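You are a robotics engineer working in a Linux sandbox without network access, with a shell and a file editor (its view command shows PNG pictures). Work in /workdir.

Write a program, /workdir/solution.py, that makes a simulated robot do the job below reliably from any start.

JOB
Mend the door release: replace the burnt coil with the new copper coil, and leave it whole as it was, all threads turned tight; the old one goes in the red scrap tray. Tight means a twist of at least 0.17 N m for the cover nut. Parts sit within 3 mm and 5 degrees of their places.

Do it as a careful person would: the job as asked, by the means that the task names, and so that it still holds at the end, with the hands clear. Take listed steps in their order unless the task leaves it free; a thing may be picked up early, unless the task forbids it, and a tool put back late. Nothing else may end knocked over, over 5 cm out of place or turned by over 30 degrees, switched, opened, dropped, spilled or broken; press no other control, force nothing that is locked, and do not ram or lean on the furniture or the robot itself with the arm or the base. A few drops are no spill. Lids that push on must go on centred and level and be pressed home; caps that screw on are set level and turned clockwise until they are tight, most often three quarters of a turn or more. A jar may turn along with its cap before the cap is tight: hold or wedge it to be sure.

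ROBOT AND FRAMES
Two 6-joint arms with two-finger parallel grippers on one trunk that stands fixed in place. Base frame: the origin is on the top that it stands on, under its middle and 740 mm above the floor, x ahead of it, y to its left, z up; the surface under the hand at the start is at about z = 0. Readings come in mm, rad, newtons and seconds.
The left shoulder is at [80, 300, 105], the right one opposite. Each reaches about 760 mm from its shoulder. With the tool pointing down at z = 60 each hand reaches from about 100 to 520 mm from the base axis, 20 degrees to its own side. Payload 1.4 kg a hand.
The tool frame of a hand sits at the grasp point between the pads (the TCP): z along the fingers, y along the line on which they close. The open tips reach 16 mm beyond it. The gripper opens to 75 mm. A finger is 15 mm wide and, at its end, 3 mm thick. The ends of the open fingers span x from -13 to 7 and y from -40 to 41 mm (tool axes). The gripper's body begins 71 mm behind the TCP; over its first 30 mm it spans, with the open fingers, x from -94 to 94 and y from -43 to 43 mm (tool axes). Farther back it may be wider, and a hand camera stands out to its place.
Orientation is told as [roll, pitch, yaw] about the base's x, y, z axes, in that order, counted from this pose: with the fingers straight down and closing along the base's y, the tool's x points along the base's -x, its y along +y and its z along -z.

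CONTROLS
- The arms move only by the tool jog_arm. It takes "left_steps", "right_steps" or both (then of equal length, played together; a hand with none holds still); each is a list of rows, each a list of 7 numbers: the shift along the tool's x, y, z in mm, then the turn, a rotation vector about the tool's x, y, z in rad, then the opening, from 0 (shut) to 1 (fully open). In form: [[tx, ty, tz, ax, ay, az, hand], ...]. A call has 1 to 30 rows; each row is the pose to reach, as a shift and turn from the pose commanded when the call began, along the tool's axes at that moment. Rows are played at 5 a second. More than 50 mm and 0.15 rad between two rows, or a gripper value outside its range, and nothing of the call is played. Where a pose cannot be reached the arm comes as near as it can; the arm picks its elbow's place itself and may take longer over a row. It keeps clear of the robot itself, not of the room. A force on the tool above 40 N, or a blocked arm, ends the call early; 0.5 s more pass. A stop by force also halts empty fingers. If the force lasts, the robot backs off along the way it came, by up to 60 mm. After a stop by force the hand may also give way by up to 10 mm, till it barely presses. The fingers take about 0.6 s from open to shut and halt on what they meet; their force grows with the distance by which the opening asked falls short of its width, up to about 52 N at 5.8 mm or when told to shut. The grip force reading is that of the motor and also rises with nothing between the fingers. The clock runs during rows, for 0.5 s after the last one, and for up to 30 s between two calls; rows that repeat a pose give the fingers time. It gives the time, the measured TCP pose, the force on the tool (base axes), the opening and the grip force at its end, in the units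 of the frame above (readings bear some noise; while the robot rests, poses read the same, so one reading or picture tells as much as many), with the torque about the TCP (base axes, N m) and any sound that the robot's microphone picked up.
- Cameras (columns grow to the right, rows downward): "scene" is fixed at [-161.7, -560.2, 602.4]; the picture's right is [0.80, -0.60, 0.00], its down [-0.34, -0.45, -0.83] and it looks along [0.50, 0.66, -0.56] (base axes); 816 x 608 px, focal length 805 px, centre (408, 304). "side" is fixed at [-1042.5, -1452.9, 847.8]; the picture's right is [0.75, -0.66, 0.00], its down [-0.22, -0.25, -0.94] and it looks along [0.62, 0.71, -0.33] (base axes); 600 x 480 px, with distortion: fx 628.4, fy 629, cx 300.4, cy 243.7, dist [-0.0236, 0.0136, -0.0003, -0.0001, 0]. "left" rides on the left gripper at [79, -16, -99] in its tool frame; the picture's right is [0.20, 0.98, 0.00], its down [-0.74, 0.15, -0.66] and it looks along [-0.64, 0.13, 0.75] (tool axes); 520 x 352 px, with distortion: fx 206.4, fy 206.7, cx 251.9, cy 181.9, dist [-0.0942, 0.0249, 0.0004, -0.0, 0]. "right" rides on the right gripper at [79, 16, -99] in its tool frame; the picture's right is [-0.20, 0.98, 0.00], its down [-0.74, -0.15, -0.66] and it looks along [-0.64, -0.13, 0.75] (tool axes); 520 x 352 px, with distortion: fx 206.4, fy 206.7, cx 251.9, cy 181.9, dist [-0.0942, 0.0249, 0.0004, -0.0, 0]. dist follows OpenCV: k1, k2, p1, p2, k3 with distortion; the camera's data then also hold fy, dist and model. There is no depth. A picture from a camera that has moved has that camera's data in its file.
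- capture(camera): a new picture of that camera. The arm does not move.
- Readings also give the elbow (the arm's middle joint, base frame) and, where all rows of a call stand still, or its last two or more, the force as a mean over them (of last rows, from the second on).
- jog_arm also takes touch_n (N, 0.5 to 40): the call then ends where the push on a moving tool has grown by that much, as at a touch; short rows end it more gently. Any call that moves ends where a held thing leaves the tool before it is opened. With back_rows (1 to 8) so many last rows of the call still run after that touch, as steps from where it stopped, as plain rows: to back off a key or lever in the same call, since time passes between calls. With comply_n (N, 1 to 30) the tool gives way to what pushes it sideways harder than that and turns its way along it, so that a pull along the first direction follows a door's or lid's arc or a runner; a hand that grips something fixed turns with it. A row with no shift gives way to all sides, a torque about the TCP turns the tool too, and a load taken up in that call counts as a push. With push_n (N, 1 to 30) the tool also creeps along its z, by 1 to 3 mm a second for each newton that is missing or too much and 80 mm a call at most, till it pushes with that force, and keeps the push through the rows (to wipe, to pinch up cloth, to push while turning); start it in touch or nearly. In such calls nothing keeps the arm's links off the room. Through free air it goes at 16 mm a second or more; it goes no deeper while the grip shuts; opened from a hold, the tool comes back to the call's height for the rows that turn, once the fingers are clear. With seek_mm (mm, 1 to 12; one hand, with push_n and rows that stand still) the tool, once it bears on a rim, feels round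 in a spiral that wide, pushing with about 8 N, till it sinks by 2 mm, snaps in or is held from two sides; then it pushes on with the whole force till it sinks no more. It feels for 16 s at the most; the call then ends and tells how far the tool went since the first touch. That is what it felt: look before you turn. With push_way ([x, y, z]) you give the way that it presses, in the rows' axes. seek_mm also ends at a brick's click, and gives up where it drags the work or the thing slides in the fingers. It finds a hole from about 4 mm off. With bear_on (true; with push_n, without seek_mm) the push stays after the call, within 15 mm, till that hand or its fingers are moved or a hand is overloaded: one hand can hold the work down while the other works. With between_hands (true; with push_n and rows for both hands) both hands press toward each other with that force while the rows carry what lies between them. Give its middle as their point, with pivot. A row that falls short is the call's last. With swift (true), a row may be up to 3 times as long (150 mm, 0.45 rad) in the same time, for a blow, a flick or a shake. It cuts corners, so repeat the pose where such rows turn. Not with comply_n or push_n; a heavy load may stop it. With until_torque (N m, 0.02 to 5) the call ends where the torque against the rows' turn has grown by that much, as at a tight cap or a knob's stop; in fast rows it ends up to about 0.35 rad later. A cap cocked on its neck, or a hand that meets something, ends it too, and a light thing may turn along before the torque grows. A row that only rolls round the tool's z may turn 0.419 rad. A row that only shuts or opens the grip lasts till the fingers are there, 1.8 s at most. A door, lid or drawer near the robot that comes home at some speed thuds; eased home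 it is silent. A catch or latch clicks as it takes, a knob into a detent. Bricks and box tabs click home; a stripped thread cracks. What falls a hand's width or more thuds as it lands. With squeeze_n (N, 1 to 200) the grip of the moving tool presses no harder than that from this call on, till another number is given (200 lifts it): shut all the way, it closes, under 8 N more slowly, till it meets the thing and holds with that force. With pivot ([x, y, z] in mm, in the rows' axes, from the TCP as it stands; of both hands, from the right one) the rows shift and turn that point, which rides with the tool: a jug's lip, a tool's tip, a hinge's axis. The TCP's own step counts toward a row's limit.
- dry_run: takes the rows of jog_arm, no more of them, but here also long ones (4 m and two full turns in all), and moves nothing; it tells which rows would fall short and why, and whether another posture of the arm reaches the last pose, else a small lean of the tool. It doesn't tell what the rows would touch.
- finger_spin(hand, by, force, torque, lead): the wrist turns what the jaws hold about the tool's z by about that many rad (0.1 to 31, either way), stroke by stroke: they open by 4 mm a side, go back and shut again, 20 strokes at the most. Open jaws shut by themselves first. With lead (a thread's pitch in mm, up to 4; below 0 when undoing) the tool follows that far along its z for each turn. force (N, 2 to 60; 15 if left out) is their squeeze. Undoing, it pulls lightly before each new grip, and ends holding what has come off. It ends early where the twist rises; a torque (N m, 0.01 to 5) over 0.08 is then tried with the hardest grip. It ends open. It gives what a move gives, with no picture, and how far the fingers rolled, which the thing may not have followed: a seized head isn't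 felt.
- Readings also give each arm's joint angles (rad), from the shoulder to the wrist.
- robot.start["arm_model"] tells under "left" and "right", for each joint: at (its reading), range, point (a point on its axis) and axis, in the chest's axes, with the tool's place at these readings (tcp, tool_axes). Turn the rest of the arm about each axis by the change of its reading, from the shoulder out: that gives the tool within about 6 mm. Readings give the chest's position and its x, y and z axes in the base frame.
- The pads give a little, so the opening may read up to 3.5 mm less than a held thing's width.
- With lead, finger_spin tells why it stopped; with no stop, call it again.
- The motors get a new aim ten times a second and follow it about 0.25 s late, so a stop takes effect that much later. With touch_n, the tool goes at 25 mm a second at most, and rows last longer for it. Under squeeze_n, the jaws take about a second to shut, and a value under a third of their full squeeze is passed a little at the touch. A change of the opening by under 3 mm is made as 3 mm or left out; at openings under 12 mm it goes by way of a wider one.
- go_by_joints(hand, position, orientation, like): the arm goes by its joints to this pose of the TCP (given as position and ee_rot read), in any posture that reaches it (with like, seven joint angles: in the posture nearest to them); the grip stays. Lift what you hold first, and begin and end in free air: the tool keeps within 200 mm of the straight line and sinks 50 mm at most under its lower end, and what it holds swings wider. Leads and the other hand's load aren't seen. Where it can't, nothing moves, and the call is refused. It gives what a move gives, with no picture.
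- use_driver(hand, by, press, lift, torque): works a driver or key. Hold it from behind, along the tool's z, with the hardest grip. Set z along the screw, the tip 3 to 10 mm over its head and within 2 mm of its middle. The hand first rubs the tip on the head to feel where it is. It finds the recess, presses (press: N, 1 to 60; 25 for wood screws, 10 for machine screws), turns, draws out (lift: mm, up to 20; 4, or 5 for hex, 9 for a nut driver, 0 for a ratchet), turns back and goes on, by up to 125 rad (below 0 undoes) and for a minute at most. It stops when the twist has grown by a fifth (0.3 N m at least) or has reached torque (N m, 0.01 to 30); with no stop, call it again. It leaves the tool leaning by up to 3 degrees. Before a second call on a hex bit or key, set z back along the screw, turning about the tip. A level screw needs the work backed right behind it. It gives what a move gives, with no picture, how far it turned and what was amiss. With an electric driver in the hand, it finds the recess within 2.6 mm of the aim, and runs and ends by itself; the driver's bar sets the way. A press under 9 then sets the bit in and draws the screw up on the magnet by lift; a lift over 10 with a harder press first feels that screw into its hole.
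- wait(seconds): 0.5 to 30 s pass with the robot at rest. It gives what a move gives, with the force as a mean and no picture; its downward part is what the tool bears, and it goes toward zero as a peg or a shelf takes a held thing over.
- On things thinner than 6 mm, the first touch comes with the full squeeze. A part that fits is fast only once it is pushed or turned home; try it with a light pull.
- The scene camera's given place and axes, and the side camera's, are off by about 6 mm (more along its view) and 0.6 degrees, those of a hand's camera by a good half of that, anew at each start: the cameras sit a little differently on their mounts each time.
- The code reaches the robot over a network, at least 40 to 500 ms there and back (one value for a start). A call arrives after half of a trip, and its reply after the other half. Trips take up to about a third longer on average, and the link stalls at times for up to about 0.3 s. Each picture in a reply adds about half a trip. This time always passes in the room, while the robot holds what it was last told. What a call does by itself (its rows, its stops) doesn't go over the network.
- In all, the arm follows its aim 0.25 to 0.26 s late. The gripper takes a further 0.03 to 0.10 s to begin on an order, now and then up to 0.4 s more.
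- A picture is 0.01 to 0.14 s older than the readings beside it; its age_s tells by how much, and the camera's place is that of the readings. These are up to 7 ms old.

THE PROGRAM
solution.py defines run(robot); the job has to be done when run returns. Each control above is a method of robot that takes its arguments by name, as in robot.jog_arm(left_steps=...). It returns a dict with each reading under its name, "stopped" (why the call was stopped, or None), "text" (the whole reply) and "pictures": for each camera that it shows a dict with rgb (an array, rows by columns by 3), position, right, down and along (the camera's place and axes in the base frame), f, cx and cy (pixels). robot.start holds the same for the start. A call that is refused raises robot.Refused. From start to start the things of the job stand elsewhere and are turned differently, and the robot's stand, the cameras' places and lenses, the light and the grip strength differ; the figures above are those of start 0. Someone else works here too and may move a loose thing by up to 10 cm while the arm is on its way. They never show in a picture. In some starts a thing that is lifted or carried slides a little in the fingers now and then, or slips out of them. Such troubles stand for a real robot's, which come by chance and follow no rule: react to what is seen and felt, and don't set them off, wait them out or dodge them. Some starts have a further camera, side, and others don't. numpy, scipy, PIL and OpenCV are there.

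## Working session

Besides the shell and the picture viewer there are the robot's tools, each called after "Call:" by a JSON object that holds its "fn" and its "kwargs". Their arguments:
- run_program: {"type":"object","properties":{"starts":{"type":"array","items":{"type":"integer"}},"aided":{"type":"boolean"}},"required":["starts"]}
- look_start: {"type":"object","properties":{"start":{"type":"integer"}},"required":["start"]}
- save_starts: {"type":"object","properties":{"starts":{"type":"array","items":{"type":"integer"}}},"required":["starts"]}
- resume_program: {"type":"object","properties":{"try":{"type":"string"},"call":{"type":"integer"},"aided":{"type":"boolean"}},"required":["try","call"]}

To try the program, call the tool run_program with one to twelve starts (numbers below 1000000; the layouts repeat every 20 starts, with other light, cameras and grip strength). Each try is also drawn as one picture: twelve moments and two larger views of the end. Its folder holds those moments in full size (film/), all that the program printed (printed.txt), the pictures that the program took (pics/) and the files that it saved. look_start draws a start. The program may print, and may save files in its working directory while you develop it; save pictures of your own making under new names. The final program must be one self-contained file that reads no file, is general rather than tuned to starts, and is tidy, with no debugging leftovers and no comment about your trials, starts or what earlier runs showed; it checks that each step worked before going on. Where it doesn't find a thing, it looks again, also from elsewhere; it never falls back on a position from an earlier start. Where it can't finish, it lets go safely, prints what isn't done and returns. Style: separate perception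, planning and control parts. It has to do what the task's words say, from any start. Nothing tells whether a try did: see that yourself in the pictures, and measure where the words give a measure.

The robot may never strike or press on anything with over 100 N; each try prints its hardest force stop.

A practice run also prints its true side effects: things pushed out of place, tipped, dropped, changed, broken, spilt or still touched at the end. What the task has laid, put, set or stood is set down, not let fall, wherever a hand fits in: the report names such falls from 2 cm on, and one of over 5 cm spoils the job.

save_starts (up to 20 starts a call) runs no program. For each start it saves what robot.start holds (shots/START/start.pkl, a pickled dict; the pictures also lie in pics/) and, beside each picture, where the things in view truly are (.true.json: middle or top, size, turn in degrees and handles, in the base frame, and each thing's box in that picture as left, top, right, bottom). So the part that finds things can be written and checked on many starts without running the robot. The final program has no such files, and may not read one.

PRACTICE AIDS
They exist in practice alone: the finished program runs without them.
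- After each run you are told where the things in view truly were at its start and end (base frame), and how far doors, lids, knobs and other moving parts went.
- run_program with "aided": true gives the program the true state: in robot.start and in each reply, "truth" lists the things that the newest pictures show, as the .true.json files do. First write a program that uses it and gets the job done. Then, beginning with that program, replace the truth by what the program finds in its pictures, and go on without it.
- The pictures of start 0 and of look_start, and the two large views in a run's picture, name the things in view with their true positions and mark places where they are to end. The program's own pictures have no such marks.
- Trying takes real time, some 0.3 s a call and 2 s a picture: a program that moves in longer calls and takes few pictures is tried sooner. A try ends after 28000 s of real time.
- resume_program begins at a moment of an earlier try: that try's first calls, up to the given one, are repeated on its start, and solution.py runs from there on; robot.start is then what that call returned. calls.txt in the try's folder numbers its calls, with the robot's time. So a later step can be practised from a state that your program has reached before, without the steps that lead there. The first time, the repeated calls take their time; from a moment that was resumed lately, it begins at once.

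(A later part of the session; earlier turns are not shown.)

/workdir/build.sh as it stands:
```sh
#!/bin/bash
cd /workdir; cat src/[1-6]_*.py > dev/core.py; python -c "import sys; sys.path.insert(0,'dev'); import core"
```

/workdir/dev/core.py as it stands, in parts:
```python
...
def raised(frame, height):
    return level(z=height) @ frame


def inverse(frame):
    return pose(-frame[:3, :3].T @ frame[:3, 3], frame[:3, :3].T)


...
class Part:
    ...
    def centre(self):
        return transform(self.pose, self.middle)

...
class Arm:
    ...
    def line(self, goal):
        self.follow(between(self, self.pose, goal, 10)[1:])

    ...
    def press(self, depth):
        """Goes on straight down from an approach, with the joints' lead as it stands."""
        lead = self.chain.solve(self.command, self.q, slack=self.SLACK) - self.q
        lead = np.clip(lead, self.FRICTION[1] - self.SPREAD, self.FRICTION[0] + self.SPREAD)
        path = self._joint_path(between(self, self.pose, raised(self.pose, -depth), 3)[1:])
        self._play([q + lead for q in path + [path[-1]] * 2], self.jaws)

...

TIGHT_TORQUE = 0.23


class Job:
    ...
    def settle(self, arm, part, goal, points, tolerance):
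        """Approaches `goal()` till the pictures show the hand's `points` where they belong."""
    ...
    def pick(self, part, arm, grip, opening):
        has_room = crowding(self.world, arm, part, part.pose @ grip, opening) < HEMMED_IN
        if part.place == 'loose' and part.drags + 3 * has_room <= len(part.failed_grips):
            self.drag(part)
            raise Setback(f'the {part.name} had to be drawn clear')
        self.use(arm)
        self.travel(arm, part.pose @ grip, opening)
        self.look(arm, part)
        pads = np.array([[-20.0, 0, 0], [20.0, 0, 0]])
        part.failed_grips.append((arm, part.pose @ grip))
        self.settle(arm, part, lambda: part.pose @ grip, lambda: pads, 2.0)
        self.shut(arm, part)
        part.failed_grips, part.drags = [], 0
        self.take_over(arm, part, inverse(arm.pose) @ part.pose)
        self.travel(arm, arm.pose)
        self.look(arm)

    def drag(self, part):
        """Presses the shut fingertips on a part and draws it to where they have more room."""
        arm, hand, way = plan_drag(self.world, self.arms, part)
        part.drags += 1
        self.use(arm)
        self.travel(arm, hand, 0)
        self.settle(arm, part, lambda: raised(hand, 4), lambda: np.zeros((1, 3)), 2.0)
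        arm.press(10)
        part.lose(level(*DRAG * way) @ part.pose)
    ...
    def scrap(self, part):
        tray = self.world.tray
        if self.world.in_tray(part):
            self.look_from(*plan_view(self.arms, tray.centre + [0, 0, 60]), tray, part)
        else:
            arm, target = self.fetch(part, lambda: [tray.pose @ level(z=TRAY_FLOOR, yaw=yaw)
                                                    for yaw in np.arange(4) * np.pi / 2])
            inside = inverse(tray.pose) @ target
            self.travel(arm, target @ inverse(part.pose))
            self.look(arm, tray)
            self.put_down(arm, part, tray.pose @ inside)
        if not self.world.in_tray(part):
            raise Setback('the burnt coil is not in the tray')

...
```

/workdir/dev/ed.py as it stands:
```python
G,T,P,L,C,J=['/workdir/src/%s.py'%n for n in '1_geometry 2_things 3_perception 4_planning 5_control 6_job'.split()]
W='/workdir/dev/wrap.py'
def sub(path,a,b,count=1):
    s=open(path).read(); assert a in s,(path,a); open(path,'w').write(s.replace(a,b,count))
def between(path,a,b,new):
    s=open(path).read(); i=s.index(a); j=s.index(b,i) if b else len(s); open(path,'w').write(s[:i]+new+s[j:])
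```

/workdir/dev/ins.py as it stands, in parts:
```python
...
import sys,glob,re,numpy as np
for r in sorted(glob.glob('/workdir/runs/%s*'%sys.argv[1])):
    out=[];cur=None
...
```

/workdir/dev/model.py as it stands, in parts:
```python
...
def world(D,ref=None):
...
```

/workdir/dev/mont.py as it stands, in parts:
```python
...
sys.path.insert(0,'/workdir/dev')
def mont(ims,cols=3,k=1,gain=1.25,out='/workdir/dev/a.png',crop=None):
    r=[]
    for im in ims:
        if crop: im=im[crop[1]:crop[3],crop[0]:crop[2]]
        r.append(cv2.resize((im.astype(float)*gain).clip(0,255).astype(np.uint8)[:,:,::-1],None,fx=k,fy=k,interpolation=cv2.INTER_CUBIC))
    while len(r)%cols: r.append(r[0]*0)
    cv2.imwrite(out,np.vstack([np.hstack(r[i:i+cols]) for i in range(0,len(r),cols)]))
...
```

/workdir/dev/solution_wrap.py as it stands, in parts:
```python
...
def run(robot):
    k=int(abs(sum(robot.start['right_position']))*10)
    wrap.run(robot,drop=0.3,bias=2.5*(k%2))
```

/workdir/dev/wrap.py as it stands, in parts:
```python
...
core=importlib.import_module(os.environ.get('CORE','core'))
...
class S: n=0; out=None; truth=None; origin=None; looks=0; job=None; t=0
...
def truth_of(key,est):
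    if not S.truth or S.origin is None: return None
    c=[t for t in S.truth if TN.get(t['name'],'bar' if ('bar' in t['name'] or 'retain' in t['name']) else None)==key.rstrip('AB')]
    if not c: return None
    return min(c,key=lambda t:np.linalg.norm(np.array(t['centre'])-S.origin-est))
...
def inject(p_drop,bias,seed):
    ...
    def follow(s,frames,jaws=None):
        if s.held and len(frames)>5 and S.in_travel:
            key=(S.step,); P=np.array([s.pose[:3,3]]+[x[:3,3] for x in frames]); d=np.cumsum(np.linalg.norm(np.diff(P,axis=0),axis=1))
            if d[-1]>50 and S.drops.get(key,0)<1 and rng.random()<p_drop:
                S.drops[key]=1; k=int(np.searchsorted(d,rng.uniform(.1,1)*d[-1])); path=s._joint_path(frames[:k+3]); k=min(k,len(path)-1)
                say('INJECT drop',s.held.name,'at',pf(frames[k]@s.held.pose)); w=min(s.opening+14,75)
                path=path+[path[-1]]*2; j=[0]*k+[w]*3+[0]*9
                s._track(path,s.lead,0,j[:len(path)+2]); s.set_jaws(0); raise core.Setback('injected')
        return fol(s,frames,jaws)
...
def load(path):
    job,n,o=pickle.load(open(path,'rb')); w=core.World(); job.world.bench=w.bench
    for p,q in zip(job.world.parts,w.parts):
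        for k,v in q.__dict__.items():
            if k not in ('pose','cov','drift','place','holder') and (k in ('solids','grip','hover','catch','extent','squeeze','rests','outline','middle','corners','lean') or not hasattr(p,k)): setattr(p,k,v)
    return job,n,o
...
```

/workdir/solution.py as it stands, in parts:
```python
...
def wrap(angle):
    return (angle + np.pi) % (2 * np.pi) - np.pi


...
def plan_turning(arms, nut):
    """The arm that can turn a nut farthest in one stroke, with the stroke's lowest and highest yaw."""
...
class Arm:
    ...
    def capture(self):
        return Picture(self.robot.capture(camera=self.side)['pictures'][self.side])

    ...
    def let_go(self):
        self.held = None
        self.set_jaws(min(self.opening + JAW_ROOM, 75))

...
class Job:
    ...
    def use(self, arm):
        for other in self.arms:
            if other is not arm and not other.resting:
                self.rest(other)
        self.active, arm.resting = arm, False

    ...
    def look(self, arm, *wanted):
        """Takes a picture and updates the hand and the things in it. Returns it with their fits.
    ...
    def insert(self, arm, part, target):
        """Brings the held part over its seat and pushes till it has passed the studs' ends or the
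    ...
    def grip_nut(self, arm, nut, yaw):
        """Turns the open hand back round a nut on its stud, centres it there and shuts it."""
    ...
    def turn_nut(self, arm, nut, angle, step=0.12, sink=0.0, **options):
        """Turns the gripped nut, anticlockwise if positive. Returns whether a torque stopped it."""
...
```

View /workdir/runs/027_start108/film.png

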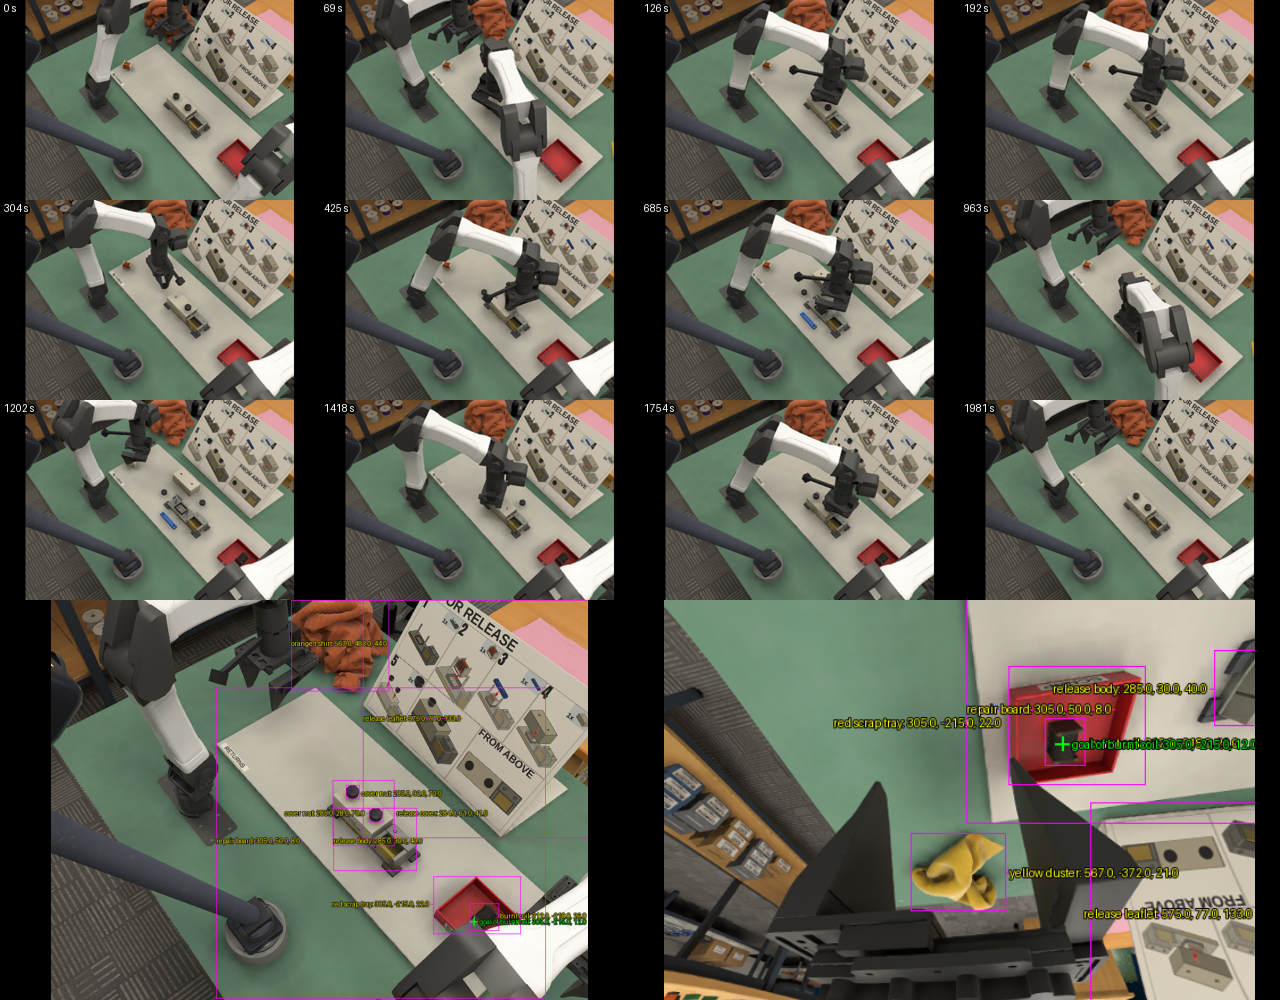

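```bash
cd /workdir; ls runs/027_start108/pics | sed -n '150,215p' | grep png | tr '\n' ' '; cat > dev/ends.py <<'E'
import sys,glob,cv2,numpy as np
ims=[]
for r in sorted(glob.glob('/workdir/runs/%s*'%sys.argv[1])):
    f=sorted(glob.glob(r+'/film/*.png'))[-1]; im=cv2.imread(f); h,w=im.shape[:2]
    im=cv2.resize(im[int(h*.18):,int(w*.22):],(480,376),interpolation=cv2.INTER_AREA); cv2.putText(im,r.split('start')[-1],(5,22),0,.8,(0,255,255),2); ims.append(im)
while len(ims)%4: ims.append(ims[0]*0)
cv2.imwrite('/workdir/dev/a.png',np.vstack([np.hstack(ims[i:i+4]) for i in range(0,len(ims),4)]))
E
python3 dev/ends.py 027
```

```text
323_left.png 327_left.png 329_left.png 331_left.png 333_left.png 336_left.png 339_left.png 341_left.png 344_left.png 348_left.png 350_left.png 352_left.png 356_left.png 358_left.png 361_left.png 363_left.png 366_left.png 369_left.png 372_right.png 375_right.png 377_right.png 379_right.png 382_right.png 384_right.png 387_right.png 390_right.png 393_left.png 396_left.png 399_left.png 401_left.png 403_left.png 405_left.png 407_left.png 
```

View /workdir/dev/a.png

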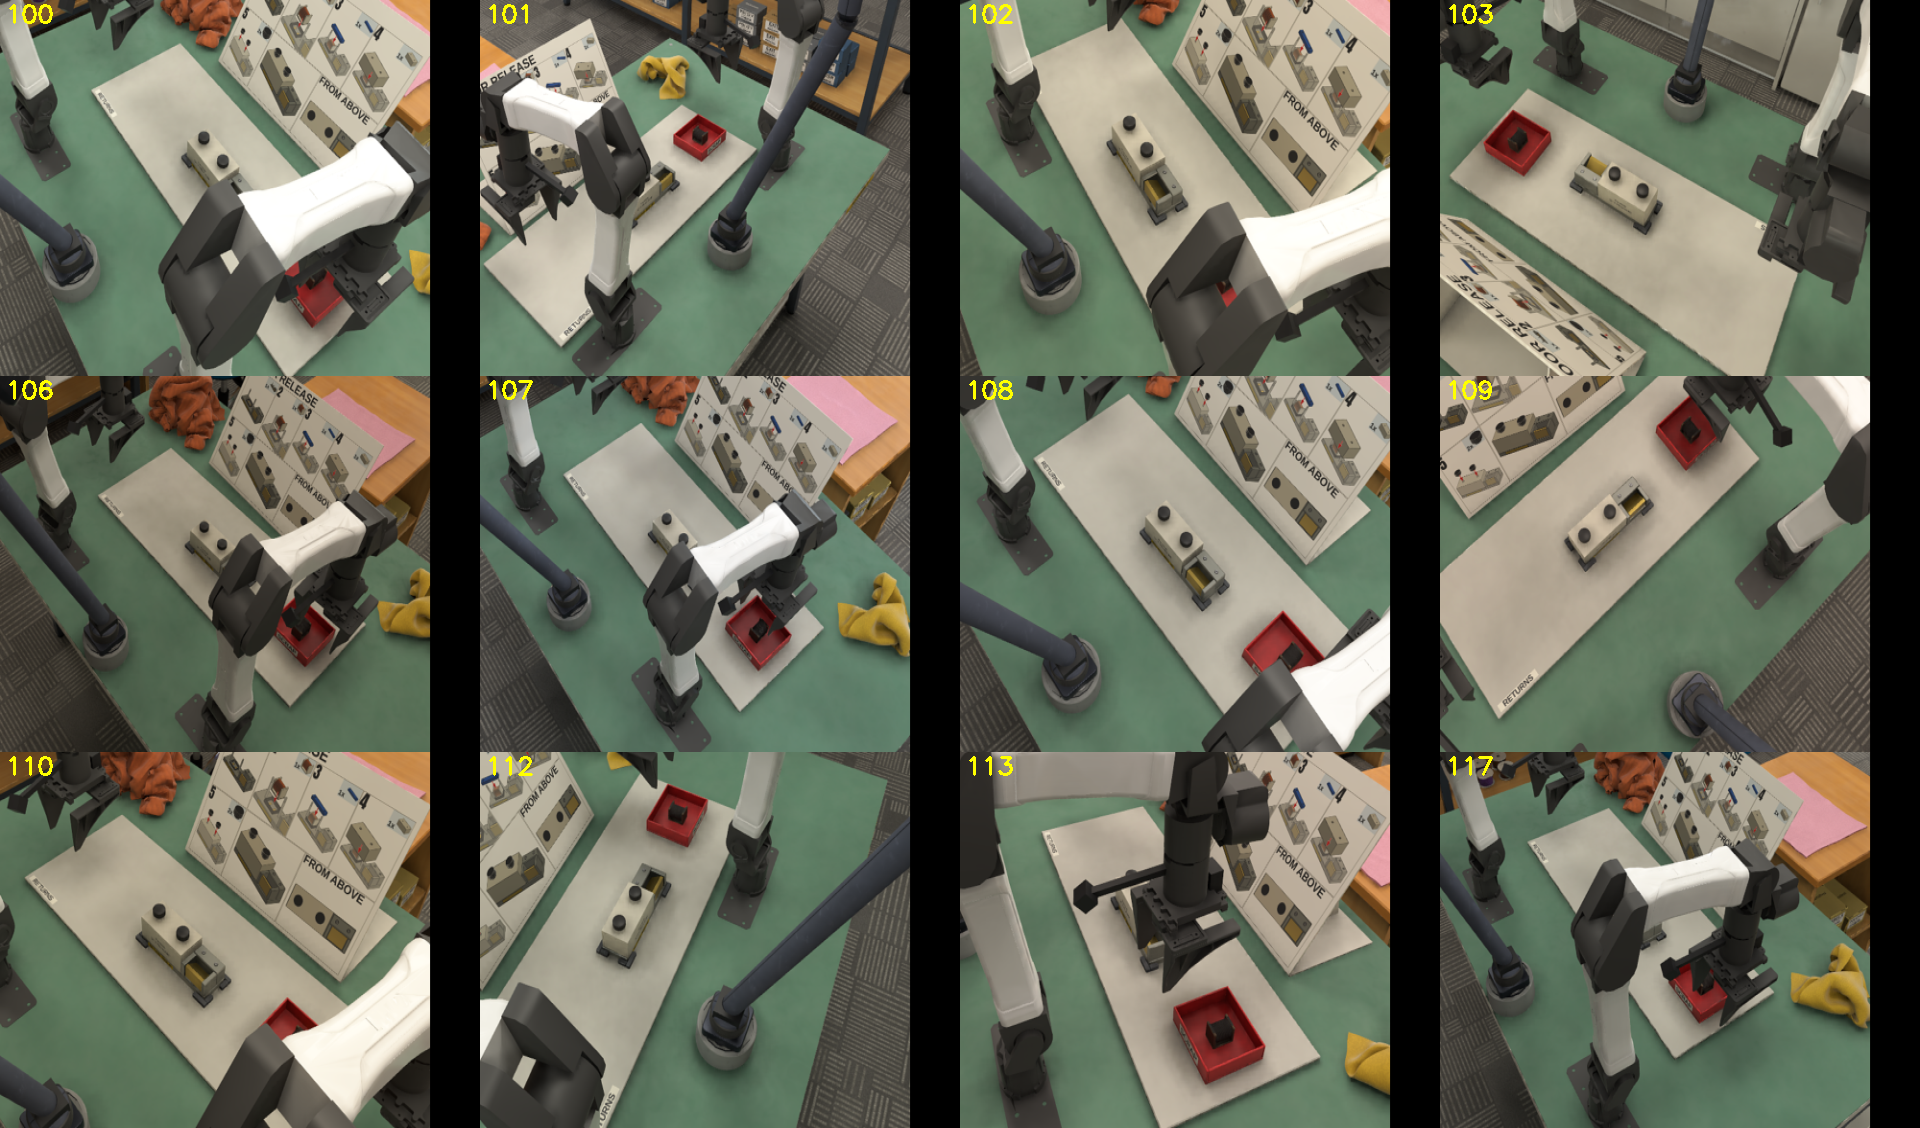

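```bash
cd /workdir; cat > dev/pp.py <<'E'
# pp.py RUN from to [cols] : contact sheet of the program's pictures
import sys,glob,cv2,os,numpy as np
r,a,b=sys.argv[1],int(sys.argv[2]),int(sys.argv[3]); c=int(sys.argv[4]) if len(sys.argv)>4 else 5; ims=[]
for f in sorted(glob.glob('/workdir/runs/%s/pics/*.png'%r)):
    n=os.path.basename(f)
    if a<=int(n.split('_')[0])<=b and ('left' in n or 'right' in n):
        im=cv2.resize(cv2.imread(f),(390,264),interpolation=cv2.INTER_AREA); cv2.putText(im,n[:-4],(5,20),0,.6,(0,255,255),2); ims.append(im)
while len(ims)%c: ims.append(ims[0]*0)
cv2.imwrite('/workdir/dev/a.png',np.vstack([np.hstack(ims[i:i+c]) for i in range(0,len(ims),c)])); print(len(ims))
E
ls runs/027_start108/pics | grep png | sed -n '45,76p' | tr '\n' ' '; python3 dev/pp.py 027_start108 262 323
```

```text
238_left.png 240_left.png 243_left.png 246_left.png 248_left.png 251_left.png 254_left.png 257_right.png 260_right.png 262_right.png 265_right.png 271_left.png 274_left.png 276_left.png 278_left.png 280_left.png 282_left.png 284_left.png 287_left.png 292_left.png 294_left.png 301_left.png 304_left.png 306_left.png 308_left.png 310_left.png 312_left.png 314_left.png 317_left.png 319_left.png 323_left.png 327_left.png 25
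```

View /workdir/dev/a.png

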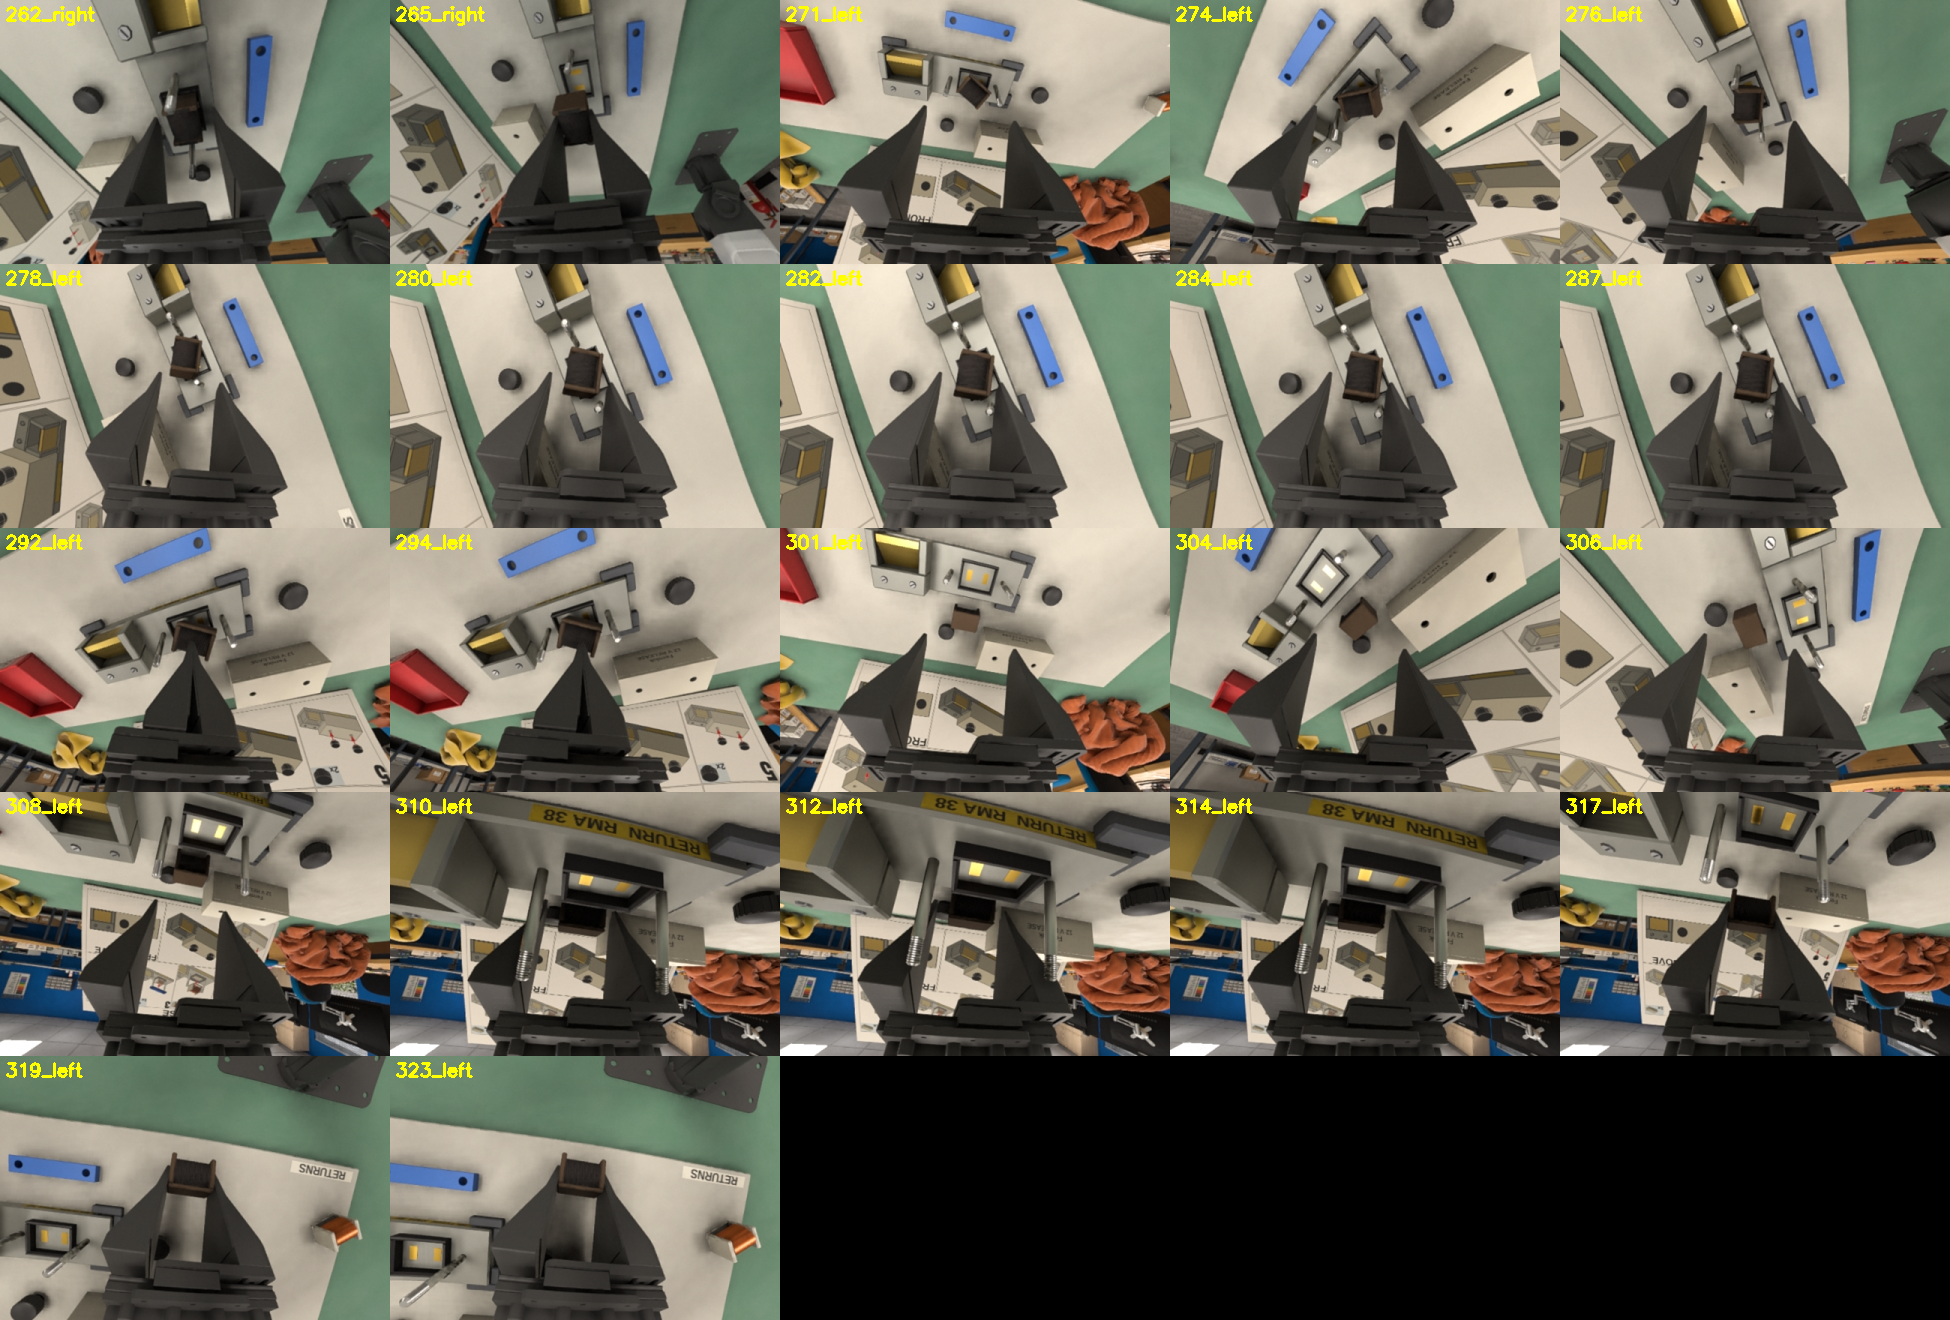

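```bash
cd /workdir; ls runs/027_start102/pics | grep right | grep png | tr '\n' ' '; python3 dev/pp.py 027_start102 255 292
```

```text
000_right.png 014_right.png 017_right.png 019_right.png 269_right.png 271_right.png 273_right.png 276_right.png 278_right.png 567_right.png 15
```

View /workdir/dev/a.png

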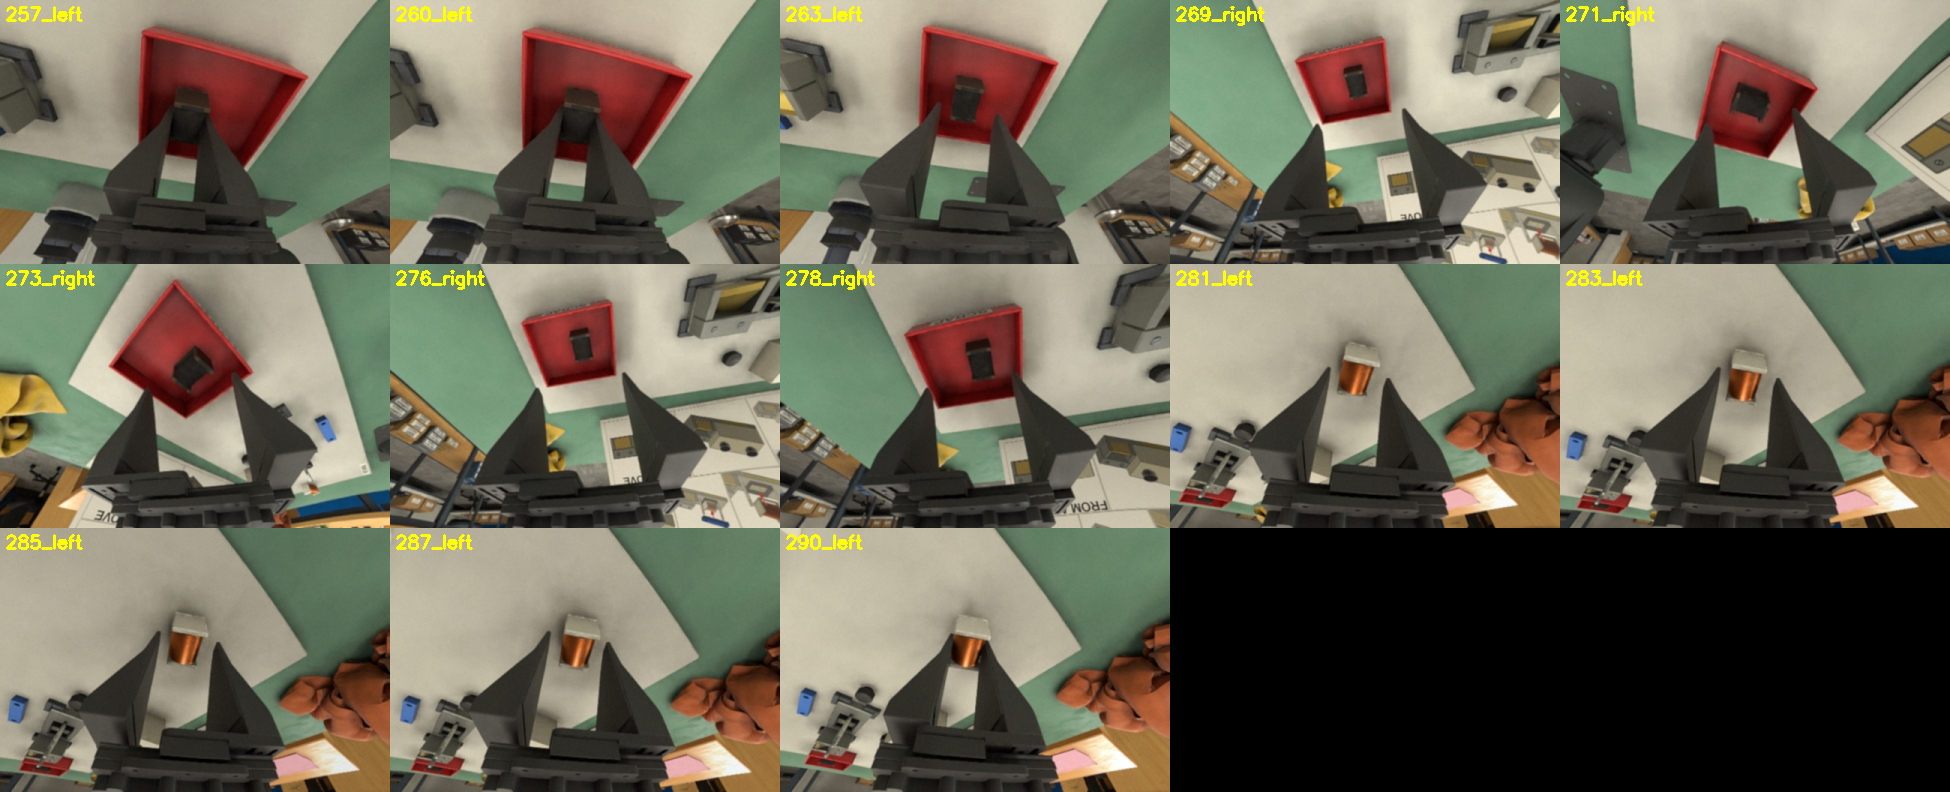

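```bash
cd /workdir; cat > dev/solution_torque.py <<'E'
import sys; sys.path.insert(0,'/workdir/dev')
import wrap, numpy as np
from wrap import core, S
def run(robot):
    last={}
    class R:
        start=robot.start; Refused=robot.Refused
        def __getattr__(s,n):
            def call(**k):
                d=getattr(robot,n)(**k); last.update(d); return d
            return call
    R.start=dict(robot.start); R.start['pictures']={s:robot.capture(camera=s)['pictures'][s] for s in ('left','right')}
    if 'arm_model' not in R.start:
        import pickle; R.start['arm_model']=pickle.load(open('/workdir/shots/0/start.pkl','rb'))['arm_model']
    def after(job,r):
        for nut,key in zip(job.world.nuts,('nutA','nutB')):
            arm,low,high=core.plan_turning(job.arms,nut); job.use(arm); mid=(low+high)/2
            def yaw():
                job.look(arm); return wrap.truth_of(key,nut.centre)['yaw']
            mz=lambda: last[arm.side+'_ft_torque'][2]
            job.grip_nut(arm,nut,mid); y0=yaw(); m0=mz()
            st=job.turn_nut(arm,nut,-0.6,0.015,until_torque=0.17); m1=mz(); arm.let_go(); y1=yaw()
            print(key,arm.side,'tighten with 0.17: stopped',st,'nut yaw',y0,'->',y1,'Mz',m0,m1)
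            job.grip_nut(arm,nut,mid); job.turn_nut(arm,nut,1.1,0.06); arm.let_go(); y2=yaw()
            job.grip_nut(arm,nut,high); out=[]
            for k in range(22):
                job.turn_nut(arm,nut,-0.07,0.07); m=mz(); out.append('%d:%.2f'%(core.wrap(np.radians(yaw()-y0))*57.3,m))
                if len(out)>6 and int(out[-1].split(':')[0])<-3: break
            print('  undone to',y2,'; again (deg from where it was left : Mz)',' '.join(out)); arm.let_go()
    wrap.run(R(),upto=2,after=after)
E
cp dev/solution_torque.py solution.py
```

```text
(no output)
```

Call:
{"fn": "resume_program", "kwargs": {"try": "027_start101", "call": 495, "aided": true}}

```text
start 101: the program ran to its end; ended at 1761 s after 149 calls; force stops 0; side effects: none; picture: runs/028_start101/film.png
truly, at the start (base frame, mm): copper coil middle [306.0, 328.0, 22.0], turned 24.0 degrees; release cover middle [235.0, 60.0, 41.0], turned -90.0 degrees; cover nut middle [235.0, 92.0, 70.0], turned -90.0 degrees; cover nut middle [235.0, 28.0, 70.0], turned -90.0 degrees; red scrap tray top [255.0, -215.0, 12.0], turned -90.0 degrees; yellow duster middle [517.0, -372.0, 21.0], its own corners [[602.0, -328.0, 1.0], [563.0, -416.0, 1.0], [567.0, -401.0, 3.0], [461.0, -282.0, 1.0]], 22% lying open; red scrap tray middle [255.0, -215.0, 22.0], turned -90.0 degrees; release leaflet middle [502.0, 103.0, 133.0], turned -90.0 degrees; orange t-shirt middle [517.0, 483.0, 44.0], its own corners (two of the hem, then the upper outer ends) [[423.0, 475.0, 4.0], [527.0, 502.0, 2.0], [436.0, 354.0, 12.0], [448.0, 542.0, 1.0]], the middle of its top edge [627.0, 451.0, 4.0], 12% lying open; repair board middle [255.0, 50.0, 8.0], turned -90.0 degrees; release body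 middle [235.0, 30.0, 40.0], turned -90.0 degrees
truly, at the end (base frame, mm): copper coil middle [236.0, 60.0, 34.0], turned -90.0 degrees; release cover middle [236.0, 59.0, 41.0], turned -90.0 degrees; cover nut middle [236.0, 92.0, 70.0], turned -25.0 degrees; cover nut middle [235.0, 28.0, 70.0], turned 17.0 degrees; burnt coil middle [255.0, -216.0, 26.0], turned -180.0 degrees; red scrap tray top [255.0, -215.0, 12.0], turned -90.0 degrees; release body middle [235.0, 30.0, 40.0], turned -90.0 degrees; repair board middle [255.0, 50.0, 8.0], turned -90.0 degrees; red scrap tray middle [255.0, -215.0, 22.0], turned -90.0 degrees; release leaflet middle [502.0, 103.0, 133.0], turned -90.0 degrees; yellow duster middle [517.0, -372.0, 21.0], its own corners [[602.0, -328.0, 1.0], [563.0, -416.0, 1.0], [567.0, -401.0, 3.0], [461.0, -282.0, 1.0]], 22% lying open
nutA left tighten with 0.17: stopped True nut yaw -22.0 -> -30.0 Mz 0.07 0.02
  undone to 32.0 ; again (deg from where it was left : Mz) 50:0.11 47:0.12 43:0.10 40:0.13 36:0.13 33:0.13 29:0.15 26:0.08 23:0.14 20:0.09 17:0.16 14:0.21 11:0.29 9:0.25 7:0.28 5:0.30 3:0.35 2:0.37 0:0.39 -1:0.41 -2:0.41 -3:0.41
nutB left tighten with 0.17: stopped True nut yaw 21.0 -> 21.0 Mz 0.0 0.03
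  undone to 84.0 ; again (deg from where it was left : Mz) 59:0.12 56:0.13 52:0.12 48:0.12 44:0.13 40:0.13 37:0.09 33:0.11 29:0.11 25:0.14 21:0.14 18:0.17 15:0.18 12:0.22 9:0.28 6:0.30 5:0.32 2:0.34 0:0.44 -1:0.42 -3:0.41 -4:0.47
OK calls 147 looks 67 t 1760.9 real 472
```

```bash
cd /workdir; cp dev/core027.py solution.py
```

```text
(no output)
```

```bash
cd /workdir
PYTHONPATH=dev python3 - <<'E'
from ed import *
sub(J,'''        self.look(arm)
        self.put_down(arm, part, target)

    def put_down(self, arm, part, target):
        """Lowers the held part till it touches at `target`, lets go and sees where it is.

        If the target is tilted, the part tips over on to its next face."""
        arm.line(raised(target, 8) @ inverse(part.pose))
        arm.press(13)
''','''        self.look(arm)
        arm.line(raised(target, HOVER) @ inverse(part.pose))
        self.put_down(arm, part, target)

    def put_down(self, arm, part, target):
        """Lowers a part that hovers over `target` till it touches, lets go and sees where it is.

        If the target is tilted, the part tips over on to its next face."""
        arm.press(HOVER + 5)
''')
sub(J,'''            self.look(arm, tray)
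            self.put_down(arm, part, tray.pose @ inside)''','''            self.look(arm, tray)
            self.settle(arm, tray, lambda: raised(tray.pose @ inside, HOVER) @ inverse(part.pose),
                        lambda: part.centre[None], 2.0)
            self.put_down(arm, part, tray.pose @ inside)''')
sub(J,"TIGHT_TORQUE = 0.23\n","TIGHT_TORQUE = 0.23\nHOVER = 8.0\n")
sub(W,"if s.held and len(frames)>5 and S.in_travel:","if s.held and len(frames)>2 and S.in_travel:")
sub(W,"if d[-1]>50 and S.drops.get(key,0)<1 and rng.random()<p_drop:","if d[-1]>15 and S.drops.get(key,0)<1 and rng.random()<p_drop*(1 if d[-1]>50 else .3):")
E
./build.sh; cp dev/core.py dev/core029.py; cp dev/solution_wrap.py solution.py; sed -i 's/drop=0.3/drop=0.25/' solution.py; cat solution.py
```

```text
import sys; sys.path.insert(0,'/workdir/dev')
import wrap
def run(robot):
    k=int(abs(sum(robot.start['right_position']))*10)
    wrap.run(robot,drop=0.25,bias=2.5*(k%2))
```

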